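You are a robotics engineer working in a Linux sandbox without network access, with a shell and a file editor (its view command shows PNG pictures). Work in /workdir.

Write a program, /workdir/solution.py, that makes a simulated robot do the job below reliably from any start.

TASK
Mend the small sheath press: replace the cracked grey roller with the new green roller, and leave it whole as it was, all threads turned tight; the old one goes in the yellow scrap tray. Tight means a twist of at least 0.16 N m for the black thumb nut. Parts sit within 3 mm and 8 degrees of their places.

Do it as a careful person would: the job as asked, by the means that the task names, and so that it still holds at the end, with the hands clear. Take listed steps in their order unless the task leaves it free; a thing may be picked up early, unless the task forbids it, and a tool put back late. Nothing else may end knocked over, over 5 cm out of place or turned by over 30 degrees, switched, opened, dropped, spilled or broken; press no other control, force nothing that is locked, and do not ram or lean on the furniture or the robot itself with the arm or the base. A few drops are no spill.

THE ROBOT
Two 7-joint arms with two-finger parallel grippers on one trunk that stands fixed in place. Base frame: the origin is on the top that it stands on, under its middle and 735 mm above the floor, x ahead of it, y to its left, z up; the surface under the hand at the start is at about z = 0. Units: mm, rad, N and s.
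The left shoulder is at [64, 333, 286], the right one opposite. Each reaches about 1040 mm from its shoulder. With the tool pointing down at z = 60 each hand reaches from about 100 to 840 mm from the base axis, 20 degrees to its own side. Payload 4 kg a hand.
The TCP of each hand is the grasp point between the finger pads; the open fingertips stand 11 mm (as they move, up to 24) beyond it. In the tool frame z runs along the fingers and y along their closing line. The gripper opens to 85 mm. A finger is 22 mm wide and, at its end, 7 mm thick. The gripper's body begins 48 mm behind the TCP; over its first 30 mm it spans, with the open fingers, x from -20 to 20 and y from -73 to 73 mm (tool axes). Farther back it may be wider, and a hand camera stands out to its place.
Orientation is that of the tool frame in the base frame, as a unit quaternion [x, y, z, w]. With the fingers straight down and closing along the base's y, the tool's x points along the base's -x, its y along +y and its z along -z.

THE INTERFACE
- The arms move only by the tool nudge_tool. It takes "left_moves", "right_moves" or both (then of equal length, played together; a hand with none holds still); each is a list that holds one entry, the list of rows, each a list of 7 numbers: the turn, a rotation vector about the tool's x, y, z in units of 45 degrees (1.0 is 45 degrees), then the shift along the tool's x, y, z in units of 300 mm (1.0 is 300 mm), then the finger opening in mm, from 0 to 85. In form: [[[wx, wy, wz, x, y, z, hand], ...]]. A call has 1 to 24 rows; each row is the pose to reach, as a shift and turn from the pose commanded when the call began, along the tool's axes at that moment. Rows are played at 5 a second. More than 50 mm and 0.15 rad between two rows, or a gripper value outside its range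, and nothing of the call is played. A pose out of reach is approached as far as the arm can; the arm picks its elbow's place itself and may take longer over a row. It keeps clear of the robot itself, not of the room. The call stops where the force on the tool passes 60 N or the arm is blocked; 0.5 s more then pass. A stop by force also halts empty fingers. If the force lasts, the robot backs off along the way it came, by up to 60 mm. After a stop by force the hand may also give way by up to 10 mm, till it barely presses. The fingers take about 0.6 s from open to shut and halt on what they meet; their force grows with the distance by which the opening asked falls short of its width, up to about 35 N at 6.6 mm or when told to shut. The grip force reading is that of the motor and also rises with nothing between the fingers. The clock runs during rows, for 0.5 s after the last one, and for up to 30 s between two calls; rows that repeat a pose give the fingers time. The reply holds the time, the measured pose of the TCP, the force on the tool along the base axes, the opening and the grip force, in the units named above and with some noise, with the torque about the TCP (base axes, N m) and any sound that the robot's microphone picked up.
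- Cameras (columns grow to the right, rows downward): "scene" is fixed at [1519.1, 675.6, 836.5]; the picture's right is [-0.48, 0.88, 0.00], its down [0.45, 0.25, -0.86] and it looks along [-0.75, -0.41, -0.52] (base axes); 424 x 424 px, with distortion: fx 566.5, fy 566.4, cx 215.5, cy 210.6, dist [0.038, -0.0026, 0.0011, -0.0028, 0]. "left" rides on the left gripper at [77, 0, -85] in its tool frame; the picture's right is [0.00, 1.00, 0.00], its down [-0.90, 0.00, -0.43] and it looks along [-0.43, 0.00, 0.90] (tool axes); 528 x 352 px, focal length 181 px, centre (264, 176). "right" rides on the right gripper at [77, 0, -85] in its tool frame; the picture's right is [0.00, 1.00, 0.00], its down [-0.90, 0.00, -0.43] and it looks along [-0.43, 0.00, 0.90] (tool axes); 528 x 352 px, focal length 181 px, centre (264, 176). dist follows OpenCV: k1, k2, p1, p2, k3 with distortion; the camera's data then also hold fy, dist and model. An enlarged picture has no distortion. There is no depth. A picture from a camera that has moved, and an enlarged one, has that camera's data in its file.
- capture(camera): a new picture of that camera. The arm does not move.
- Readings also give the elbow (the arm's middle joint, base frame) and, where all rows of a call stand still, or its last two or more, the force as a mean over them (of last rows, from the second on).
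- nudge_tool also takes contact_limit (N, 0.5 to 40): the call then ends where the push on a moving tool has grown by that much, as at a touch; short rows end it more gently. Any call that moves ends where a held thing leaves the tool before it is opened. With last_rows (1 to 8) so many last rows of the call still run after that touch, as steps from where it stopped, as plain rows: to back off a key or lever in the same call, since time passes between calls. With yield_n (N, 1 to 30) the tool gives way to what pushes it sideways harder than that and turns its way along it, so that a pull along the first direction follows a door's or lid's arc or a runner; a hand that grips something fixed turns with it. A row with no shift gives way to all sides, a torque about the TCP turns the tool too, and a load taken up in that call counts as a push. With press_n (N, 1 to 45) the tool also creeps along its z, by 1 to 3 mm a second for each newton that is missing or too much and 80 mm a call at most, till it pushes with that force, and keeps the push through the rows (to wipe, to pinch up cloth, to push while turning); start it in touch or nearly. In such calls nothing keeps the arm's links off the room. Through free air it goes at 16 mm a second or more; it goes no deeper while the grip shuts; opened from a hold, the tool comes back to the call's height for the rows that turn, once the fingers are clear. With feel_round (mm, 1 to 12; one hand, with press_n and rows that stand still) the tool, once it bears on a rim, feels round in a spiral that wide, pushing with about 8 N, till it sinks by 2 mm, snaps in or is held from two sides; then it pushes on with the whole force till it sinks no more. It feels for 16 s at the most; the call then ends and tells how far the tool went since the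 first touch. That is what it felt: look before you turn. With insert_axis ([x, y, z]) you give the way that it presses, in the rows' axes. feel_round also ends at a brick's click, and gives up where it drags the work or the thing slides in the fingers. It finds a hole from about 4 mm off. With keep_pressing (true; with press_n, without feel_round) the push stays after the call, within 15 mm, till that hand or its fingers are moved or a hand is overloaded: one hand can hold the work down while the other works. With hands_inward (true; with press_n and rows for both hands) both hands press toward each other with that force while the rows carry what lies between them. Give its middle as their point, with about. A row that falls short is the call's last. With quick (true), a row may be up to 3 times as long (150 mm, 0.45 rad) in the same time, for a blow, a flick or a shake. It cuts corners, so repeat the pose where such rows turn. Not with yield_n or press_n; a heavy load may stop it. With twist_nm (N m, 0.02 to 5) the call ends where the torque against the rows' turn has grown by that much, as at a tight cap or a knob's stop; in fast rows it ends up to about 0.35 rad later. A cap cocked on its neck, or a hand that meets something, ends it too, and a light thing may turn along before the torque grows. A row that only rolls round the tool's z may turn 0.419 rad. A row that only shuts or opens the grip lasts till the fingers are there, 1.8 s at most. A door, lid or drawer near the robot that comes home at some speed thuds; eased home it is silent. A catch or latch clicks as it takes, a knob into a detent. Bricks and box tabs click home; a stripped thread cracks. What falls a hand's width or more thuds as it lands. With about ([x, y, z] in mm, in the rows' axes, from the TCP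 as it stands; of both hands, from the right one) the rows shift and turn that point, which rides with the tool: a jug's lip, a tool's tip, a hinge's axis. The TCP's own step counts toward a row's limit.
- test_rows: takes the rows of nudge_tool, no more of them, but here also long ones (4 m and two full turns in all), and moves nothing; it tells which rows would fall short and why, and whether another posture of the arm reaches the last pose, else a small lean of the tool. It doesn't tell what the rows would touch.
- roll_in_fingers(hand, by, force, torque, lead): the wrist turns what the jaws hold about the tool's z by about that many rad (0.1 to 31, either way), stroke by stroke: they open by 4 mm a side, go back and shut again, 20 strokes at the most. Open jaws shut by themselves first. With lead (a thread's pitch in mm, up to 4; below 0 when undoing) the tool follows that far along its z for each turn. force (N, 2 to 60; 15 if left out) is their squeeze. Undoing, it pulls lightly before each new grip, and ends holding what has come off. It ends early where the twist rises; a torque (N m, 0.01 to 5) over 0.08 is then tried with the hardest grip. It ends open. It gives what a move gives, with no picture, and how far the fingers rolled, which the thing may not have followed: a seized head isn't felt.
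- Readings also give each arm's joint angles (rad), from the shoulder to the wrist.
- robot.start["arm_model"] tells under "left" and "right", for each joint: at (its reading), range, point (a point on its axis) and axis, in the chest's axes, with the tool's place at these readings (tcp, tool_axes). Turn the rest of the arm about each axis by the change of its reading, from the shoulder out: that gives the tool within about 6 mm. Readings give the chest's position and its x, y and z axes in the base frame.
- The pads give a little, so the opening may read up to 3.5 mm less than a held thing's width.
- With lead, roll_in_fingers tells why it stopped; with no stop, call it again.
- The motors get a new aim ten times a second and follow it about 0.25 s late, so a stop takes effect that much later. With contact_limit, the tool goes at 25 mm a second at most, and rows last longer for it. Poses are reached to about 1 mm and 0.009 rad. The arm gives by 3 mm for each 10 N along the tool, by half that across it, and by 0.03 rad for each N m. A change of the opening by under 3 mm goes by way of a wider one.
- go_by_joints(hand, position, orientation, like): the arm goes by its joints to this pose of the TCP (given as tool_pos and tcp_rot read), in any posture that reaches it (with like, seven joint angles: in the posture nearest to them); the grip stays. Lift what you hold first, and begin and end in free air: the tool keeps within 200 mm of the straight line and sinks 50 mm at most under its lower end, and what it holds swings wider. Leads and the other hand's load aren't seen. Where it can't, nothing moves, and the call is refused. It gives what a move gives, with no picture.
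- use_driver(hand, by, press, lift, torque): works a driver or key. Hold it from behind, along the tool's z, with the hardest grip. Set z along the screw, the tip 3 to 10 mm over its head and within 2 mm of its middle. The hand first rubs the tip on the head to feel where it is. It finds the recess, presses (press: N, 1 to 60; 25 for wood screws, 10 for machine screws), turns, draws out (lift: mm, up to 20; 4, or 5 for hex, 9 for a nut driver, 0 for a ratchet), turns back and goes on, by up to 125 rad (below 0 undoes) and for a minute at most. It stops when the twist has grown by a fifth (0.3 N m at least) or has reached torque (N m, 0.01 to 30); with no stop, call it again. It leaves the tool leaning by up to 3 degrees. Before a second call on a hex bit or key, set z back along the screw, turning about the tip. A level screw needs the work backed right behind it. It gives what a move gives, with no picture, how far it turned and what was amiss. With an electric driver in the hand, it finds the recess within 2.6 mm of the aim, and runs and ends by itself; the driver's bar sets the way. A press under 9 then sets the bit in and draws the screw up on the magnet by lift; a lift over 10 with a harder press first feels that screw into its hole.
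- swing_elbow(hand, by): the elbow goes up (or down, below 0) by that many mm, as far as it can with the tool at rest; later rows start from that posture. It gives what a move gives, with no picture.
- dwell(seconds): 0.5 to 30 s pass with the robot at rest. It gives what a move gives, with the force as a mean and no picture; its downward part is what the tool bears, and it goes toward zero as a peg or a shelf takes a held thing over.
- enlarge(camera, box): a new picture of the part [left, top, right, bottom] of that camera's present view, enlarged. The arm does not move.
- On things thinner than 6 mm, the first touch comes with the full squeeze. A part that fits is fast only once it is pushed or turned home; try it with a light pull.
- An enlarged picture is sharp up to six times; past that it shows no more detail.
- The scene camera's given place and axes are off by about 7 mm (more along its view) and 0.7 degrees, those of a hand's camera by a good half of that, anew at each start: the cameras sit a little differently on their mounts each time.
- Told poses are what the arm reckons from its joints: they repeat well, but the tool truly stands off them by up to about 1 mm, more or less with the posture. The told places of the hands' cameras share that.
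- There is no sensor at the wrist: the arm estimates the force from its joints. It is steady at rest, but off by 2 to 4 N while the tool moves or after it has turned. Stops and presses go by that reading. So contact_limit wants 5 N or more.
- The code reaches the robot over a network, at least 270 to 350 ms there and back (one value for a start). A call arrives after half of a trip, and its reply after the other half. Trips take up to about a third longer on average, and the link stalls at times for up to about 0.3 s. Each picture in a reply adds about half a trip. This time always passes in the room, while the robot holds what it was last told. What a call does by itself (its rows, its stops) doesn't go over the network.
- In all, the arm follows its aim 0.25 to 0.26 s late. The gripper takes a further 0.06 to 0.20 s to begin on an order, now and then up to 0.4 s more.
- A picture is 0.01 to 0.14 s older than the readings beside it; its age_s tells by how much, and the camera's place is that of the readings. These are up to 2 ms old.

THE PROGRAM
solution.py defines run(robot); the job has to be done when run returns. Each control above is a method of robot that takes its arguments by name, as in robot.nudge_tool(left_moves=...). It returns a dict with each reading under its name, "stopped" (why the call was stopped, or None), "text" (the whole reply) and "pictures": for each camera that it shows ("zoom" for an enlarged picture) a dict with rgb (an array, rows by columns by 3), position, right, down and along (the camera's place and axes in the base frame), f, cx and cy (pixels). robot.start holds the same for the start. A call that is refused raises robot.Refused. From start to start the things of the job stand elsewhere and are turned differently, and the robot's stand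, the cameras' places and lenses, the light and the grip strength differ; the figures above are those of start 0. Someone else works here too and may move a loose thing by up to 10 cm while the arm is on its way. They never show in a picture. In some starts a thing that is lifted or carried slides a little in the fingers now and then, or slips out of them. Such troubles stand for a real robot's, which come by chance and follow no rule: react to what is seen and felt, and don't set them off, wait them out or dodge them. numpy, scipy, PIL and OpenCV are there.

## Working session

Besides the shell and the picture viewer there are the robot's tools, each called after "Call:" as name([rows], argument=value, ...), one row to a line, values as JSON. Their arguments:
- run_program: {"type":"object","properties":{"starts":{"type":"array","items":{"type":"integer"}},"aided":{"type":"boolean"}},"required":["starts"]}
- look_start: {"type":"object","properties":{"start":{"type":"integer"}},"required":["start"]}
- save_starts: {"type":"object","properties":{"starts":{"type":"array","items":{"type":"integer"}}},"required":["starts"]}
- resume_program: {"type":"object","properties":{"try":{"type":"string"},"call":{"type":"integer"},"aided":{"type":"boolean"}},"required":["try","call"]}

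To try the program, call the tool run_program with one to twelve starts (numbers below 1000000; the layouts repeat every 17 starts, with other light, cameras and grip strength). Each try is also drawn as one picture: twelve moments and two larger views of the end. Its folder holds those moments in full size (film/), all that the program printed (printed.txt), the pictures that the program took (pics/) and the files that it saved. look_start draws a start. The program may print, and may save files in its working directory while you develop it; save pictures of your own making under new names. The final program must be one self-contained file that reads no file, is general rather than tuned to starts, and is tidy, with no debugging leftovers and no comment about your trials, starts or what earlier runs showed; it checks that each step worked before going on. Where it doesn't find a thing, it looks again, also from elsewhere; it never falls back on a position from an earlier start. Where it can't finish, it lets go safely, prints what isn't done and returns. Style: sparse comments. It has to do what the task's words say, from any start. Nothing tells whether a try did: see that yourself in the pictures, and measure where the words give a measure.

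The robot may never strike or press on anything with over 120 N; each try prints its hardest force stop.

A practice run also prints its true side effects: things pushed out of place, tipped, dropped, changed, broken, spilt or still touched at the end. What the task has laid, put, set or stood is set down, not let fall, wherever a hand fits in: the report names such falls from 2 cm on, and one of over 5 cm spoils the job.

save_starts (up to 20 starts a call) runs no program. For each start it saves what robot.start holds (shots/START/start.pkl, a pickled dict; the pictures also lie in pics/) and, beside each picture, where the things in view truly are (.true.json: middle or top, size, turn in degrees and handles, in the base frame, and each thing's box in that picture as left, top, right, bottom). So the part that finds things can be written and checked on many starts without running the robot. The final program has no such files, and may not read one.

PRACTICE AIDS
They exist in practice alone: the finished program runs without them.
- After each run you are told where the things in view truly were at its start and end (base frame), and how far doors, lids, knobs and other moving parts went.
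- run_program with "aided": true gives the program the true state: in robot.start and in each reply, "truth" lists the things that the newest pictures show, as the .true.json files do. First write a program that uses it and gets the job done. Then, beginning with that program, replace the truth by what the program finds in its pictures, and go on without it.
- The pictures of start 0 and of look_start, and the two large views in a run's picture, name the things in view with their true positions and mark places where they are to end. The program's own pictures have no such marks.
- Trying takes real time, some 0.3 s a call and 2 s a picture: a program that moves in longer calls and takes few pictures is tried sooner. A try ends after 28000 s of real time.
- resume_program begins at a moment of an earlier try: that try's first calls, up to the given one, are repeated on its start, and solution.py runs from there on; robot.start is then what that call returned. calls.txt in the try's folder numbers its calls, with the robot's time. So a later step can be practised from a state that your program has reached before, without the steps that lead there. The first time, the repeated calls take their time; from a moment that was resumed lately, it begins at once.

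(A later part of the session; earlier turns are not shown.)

View /workdir/pics/ends040.png

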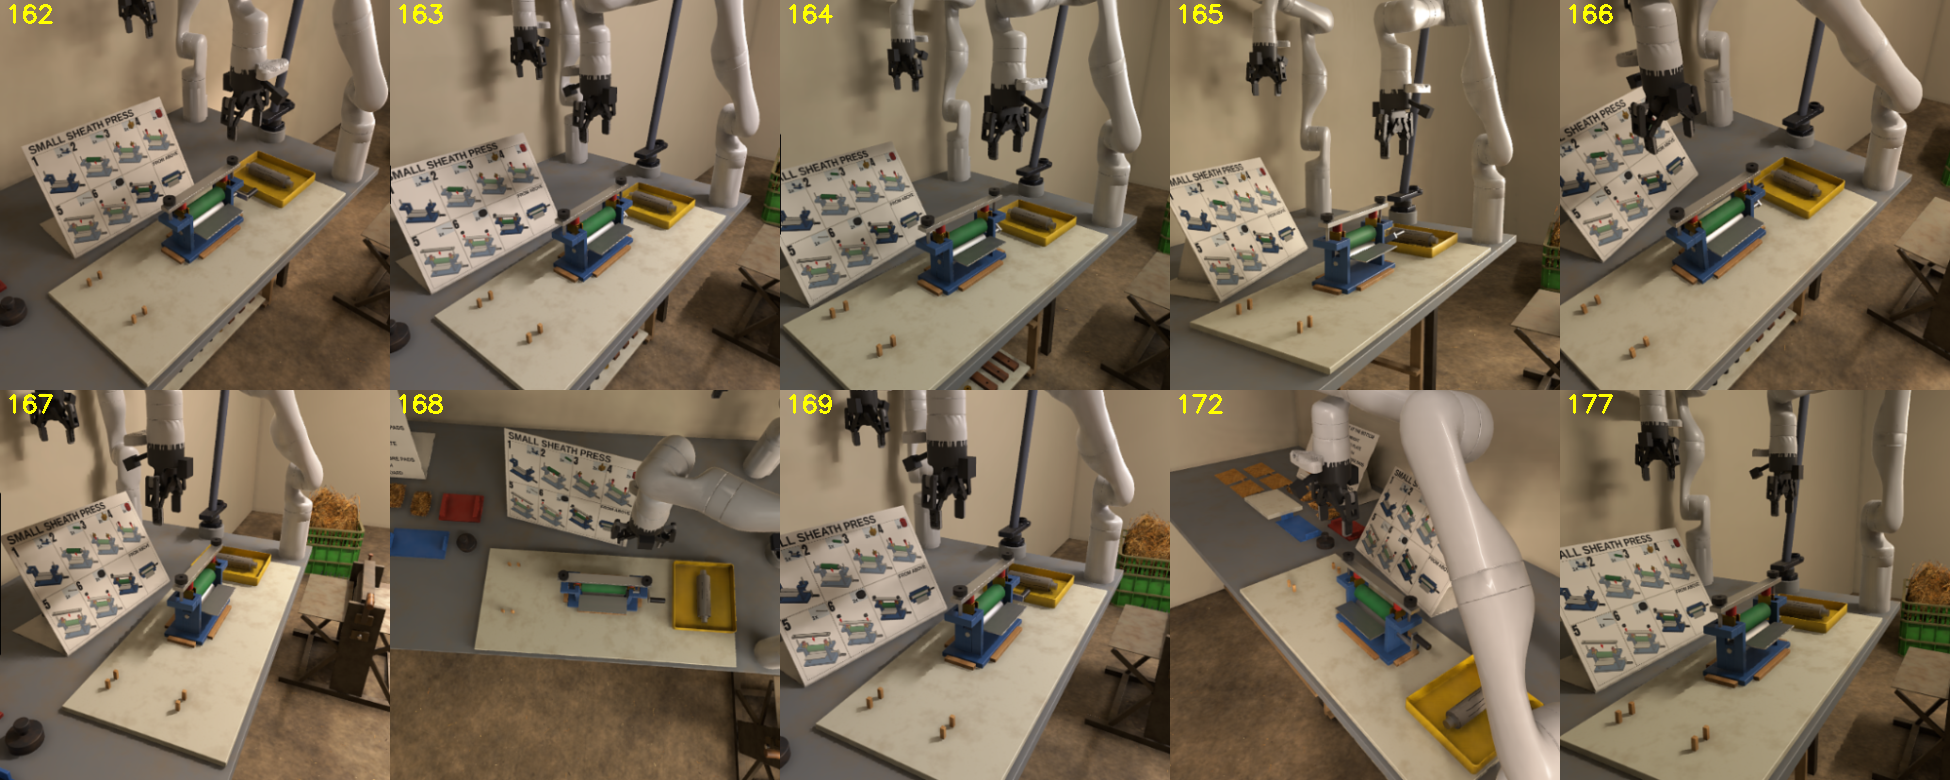

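Call:
resume_program(try="040_start167", call=579)

```text
start 167: the program ran to its end; ended at 1889 s after 34 calls; force stops 0; side effects: none; picture: runs/041_start167/film.png
truly, at the start (base frame, mm): green roller middle [945.0, 182.0, 32.0], turned -78.0 degrees; brass bearing block middle [658.0, 179.0, 139.0], turned -180.0 degrees; red rubber spring middle [658.0, 179.0, 154.0], turned 180.0 degrees; brass bearing block middle [502.0, 179.0, 139.0], turned -180.0 degrees; red rubber spring middle [502.0, 179.0, 154.0], turned 180.0 degrees; top bar middle [580.0, 179.0, 169.0], turned -180.0 degrees; black thumb nut middle [695.0, 179.0, 182.0], turned -180.0 degrees; black thumb nut middle [465.0, 179.0, 182.0], turned -180.0 degrees; cracked grey roller middle [580.0, 178.0, 108.0], turned -180.0 degrees; mangle scrap top [265.0, 169.0, 16.0], turned -180.0 degrees; sheath press leaflet middle [607.0, -112.0, 133.0], turned 171.0 degrees; small sheath press crank middle [567.0, 178.0, 66.0], turned to 8.7 degrees (shut 0.0, open 360.0); small sheath press middle [580.0, 191.0, 98.0], turned -180.0 degrees; yellow scrap tray middle [265.0, 168.0, 27.0], turned -180.0 degrees
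truly, at the end (base frame, mm): green roller middle [580.0, 178.0, 108.0], turned 0.0 degrees; brass bearing block middle [657.0, 179.0, 138.0], turned 180.0 degrees; red rubber spring middle [657.0, 181.0, 153.0], turned 162.0 degrees; brass bearing block middle [502.0, 180.0, 138.0], turned 180.0 degrees; red rubber spring middle [501.0, 181.0, 153.0], turned -160.0 degrees; top bar middle [580.0, 179.0, 168.0], turned 180.0 degrees; black thumb nut middle [695.0, 178.0, 182.0], turned 102.0 degrees; black thumb nut middle [465.0, 179.0, 182.0], turned -75.0 degrees; cracked grey roller middle [265.0, 168.0, 36.0], turned 90.0 degrees; mangle scrap top [265.0, 168.0, 16.0], turned 180.0 degrees; small sheath press crank middle [566.0, 178.0, 70.0], turned to 521.7 degrees (shut 0.0, open 360.0); small sheath press middle [580.0, 191.0, 98.0], turned 180.0 degrees; repair work board middle [565.0, 211.0, 17.0], turned 180.0 degrees; sheath press leaflet middle [607.0, -112.0, 133.0], turned 171.0 degrees
truly, parts that move: small sheath press crank turns from 0 (shut) to 360 (open) degrees: 8.7 at the start, 8.7 to 521.7 on the way, 521.7 at the end
nut 465 free torque [-0.1  -0.08  0.36] [465.7 178.  200.5]
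 gripped 28.8 [-0.11 -0.11  0.39] [-0.2  1.4  1.8]
  asked 0.4 deg, hand turned 0.00 deg, twist 0.120
  asked 0.8 deg, hand turned 0.46 deg, twist 0.120
  asked 1.2 deg, hand turned 0.57 deg, twist 0.070
  asked 1.6 deg, hand turned 0.92 deg, twist 0.130
  asked 2.0 deg, hand turned 1.26 deg, twist 0.230
  asked 2.4 deg, hand turned 1.49 deg, twist 0.190
  asked 2.8 deg, hand turned 1.83 deg, twist 0.250
nut 695 free torque [-0.23  0.06  0.13] [695.2 178.6 200.8]
 gripped 29.3 [-0.17 -0.02  0.1 ] [ 0.4 -0.1 -0.9]
  asked 0.4 deg, hand turned 0.34 deg, twist 0.110
  asked 0.8 deg, hand turned 0.34 deg, twist 0.140
  asked 1.2 deg, hand turned 0.69 deg, twist 0.170
  asked 1.6 deg, hand turned 1.26 deg, twist 0.180
  asked 2.0 deg, hand turned 1.49 deg, twist 0.160
  asked 2.4 deg, hand turned 2.06 deg, twist 0.180
  asked 2.8 deg, hand turned 2.06 deg, twist 0.220
  asked 3.2 deg, hand turned 2.64 deg, twist 0.300
```

```bash
cd /workdir && cp final_040.py solution.py && cmp solution.py runs/040_start177/solution.py && echo "solution.py is the tested build" && grep -c "slipped out" runs/040_start*/printed.txt && grep -c straightening runs/040_start*/printed.txt && grep -n "#" solution.py
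```

```text
solution.py is the tested build
runs/040_start162/printed.txt:0
runs/040_start163/printed.txt:2
runs/040_start164/printed.txt:2
runs/040_start165/printed.txt:0
runs/040_start166/printed.txt:0
runs/040_start167/printed.txt:1
runs/040_start168/printed.txt:0
runs/040_start169/printed.txt:0
runs/040_start172/printed.txt:0
runs/040_start177/printed.txt:0
runs/040_start162/printed.txt:6
runs/040_start163/printed.txt:2
runs/040_start164/printed.txt:2
runs/040_start165/printed.txt:0
runs/040_start166/printed.txt:0
runs/040_start167/printed.txt:2
runs/040_start168/printed.txt:4
runs/040_start169/printed.txt:2
runs/040_start172/printed.txt:1
runs/040_start177/printed.txt:2
223:# The press's frame has its origin on the work board, x along the rollers and the feed table towards +y.
375:    offset = 22  # This brings one of its holes under the camera.
437:# Ranges of log(red / green), log(blue / green) and log(green), all relative to the work board.
```

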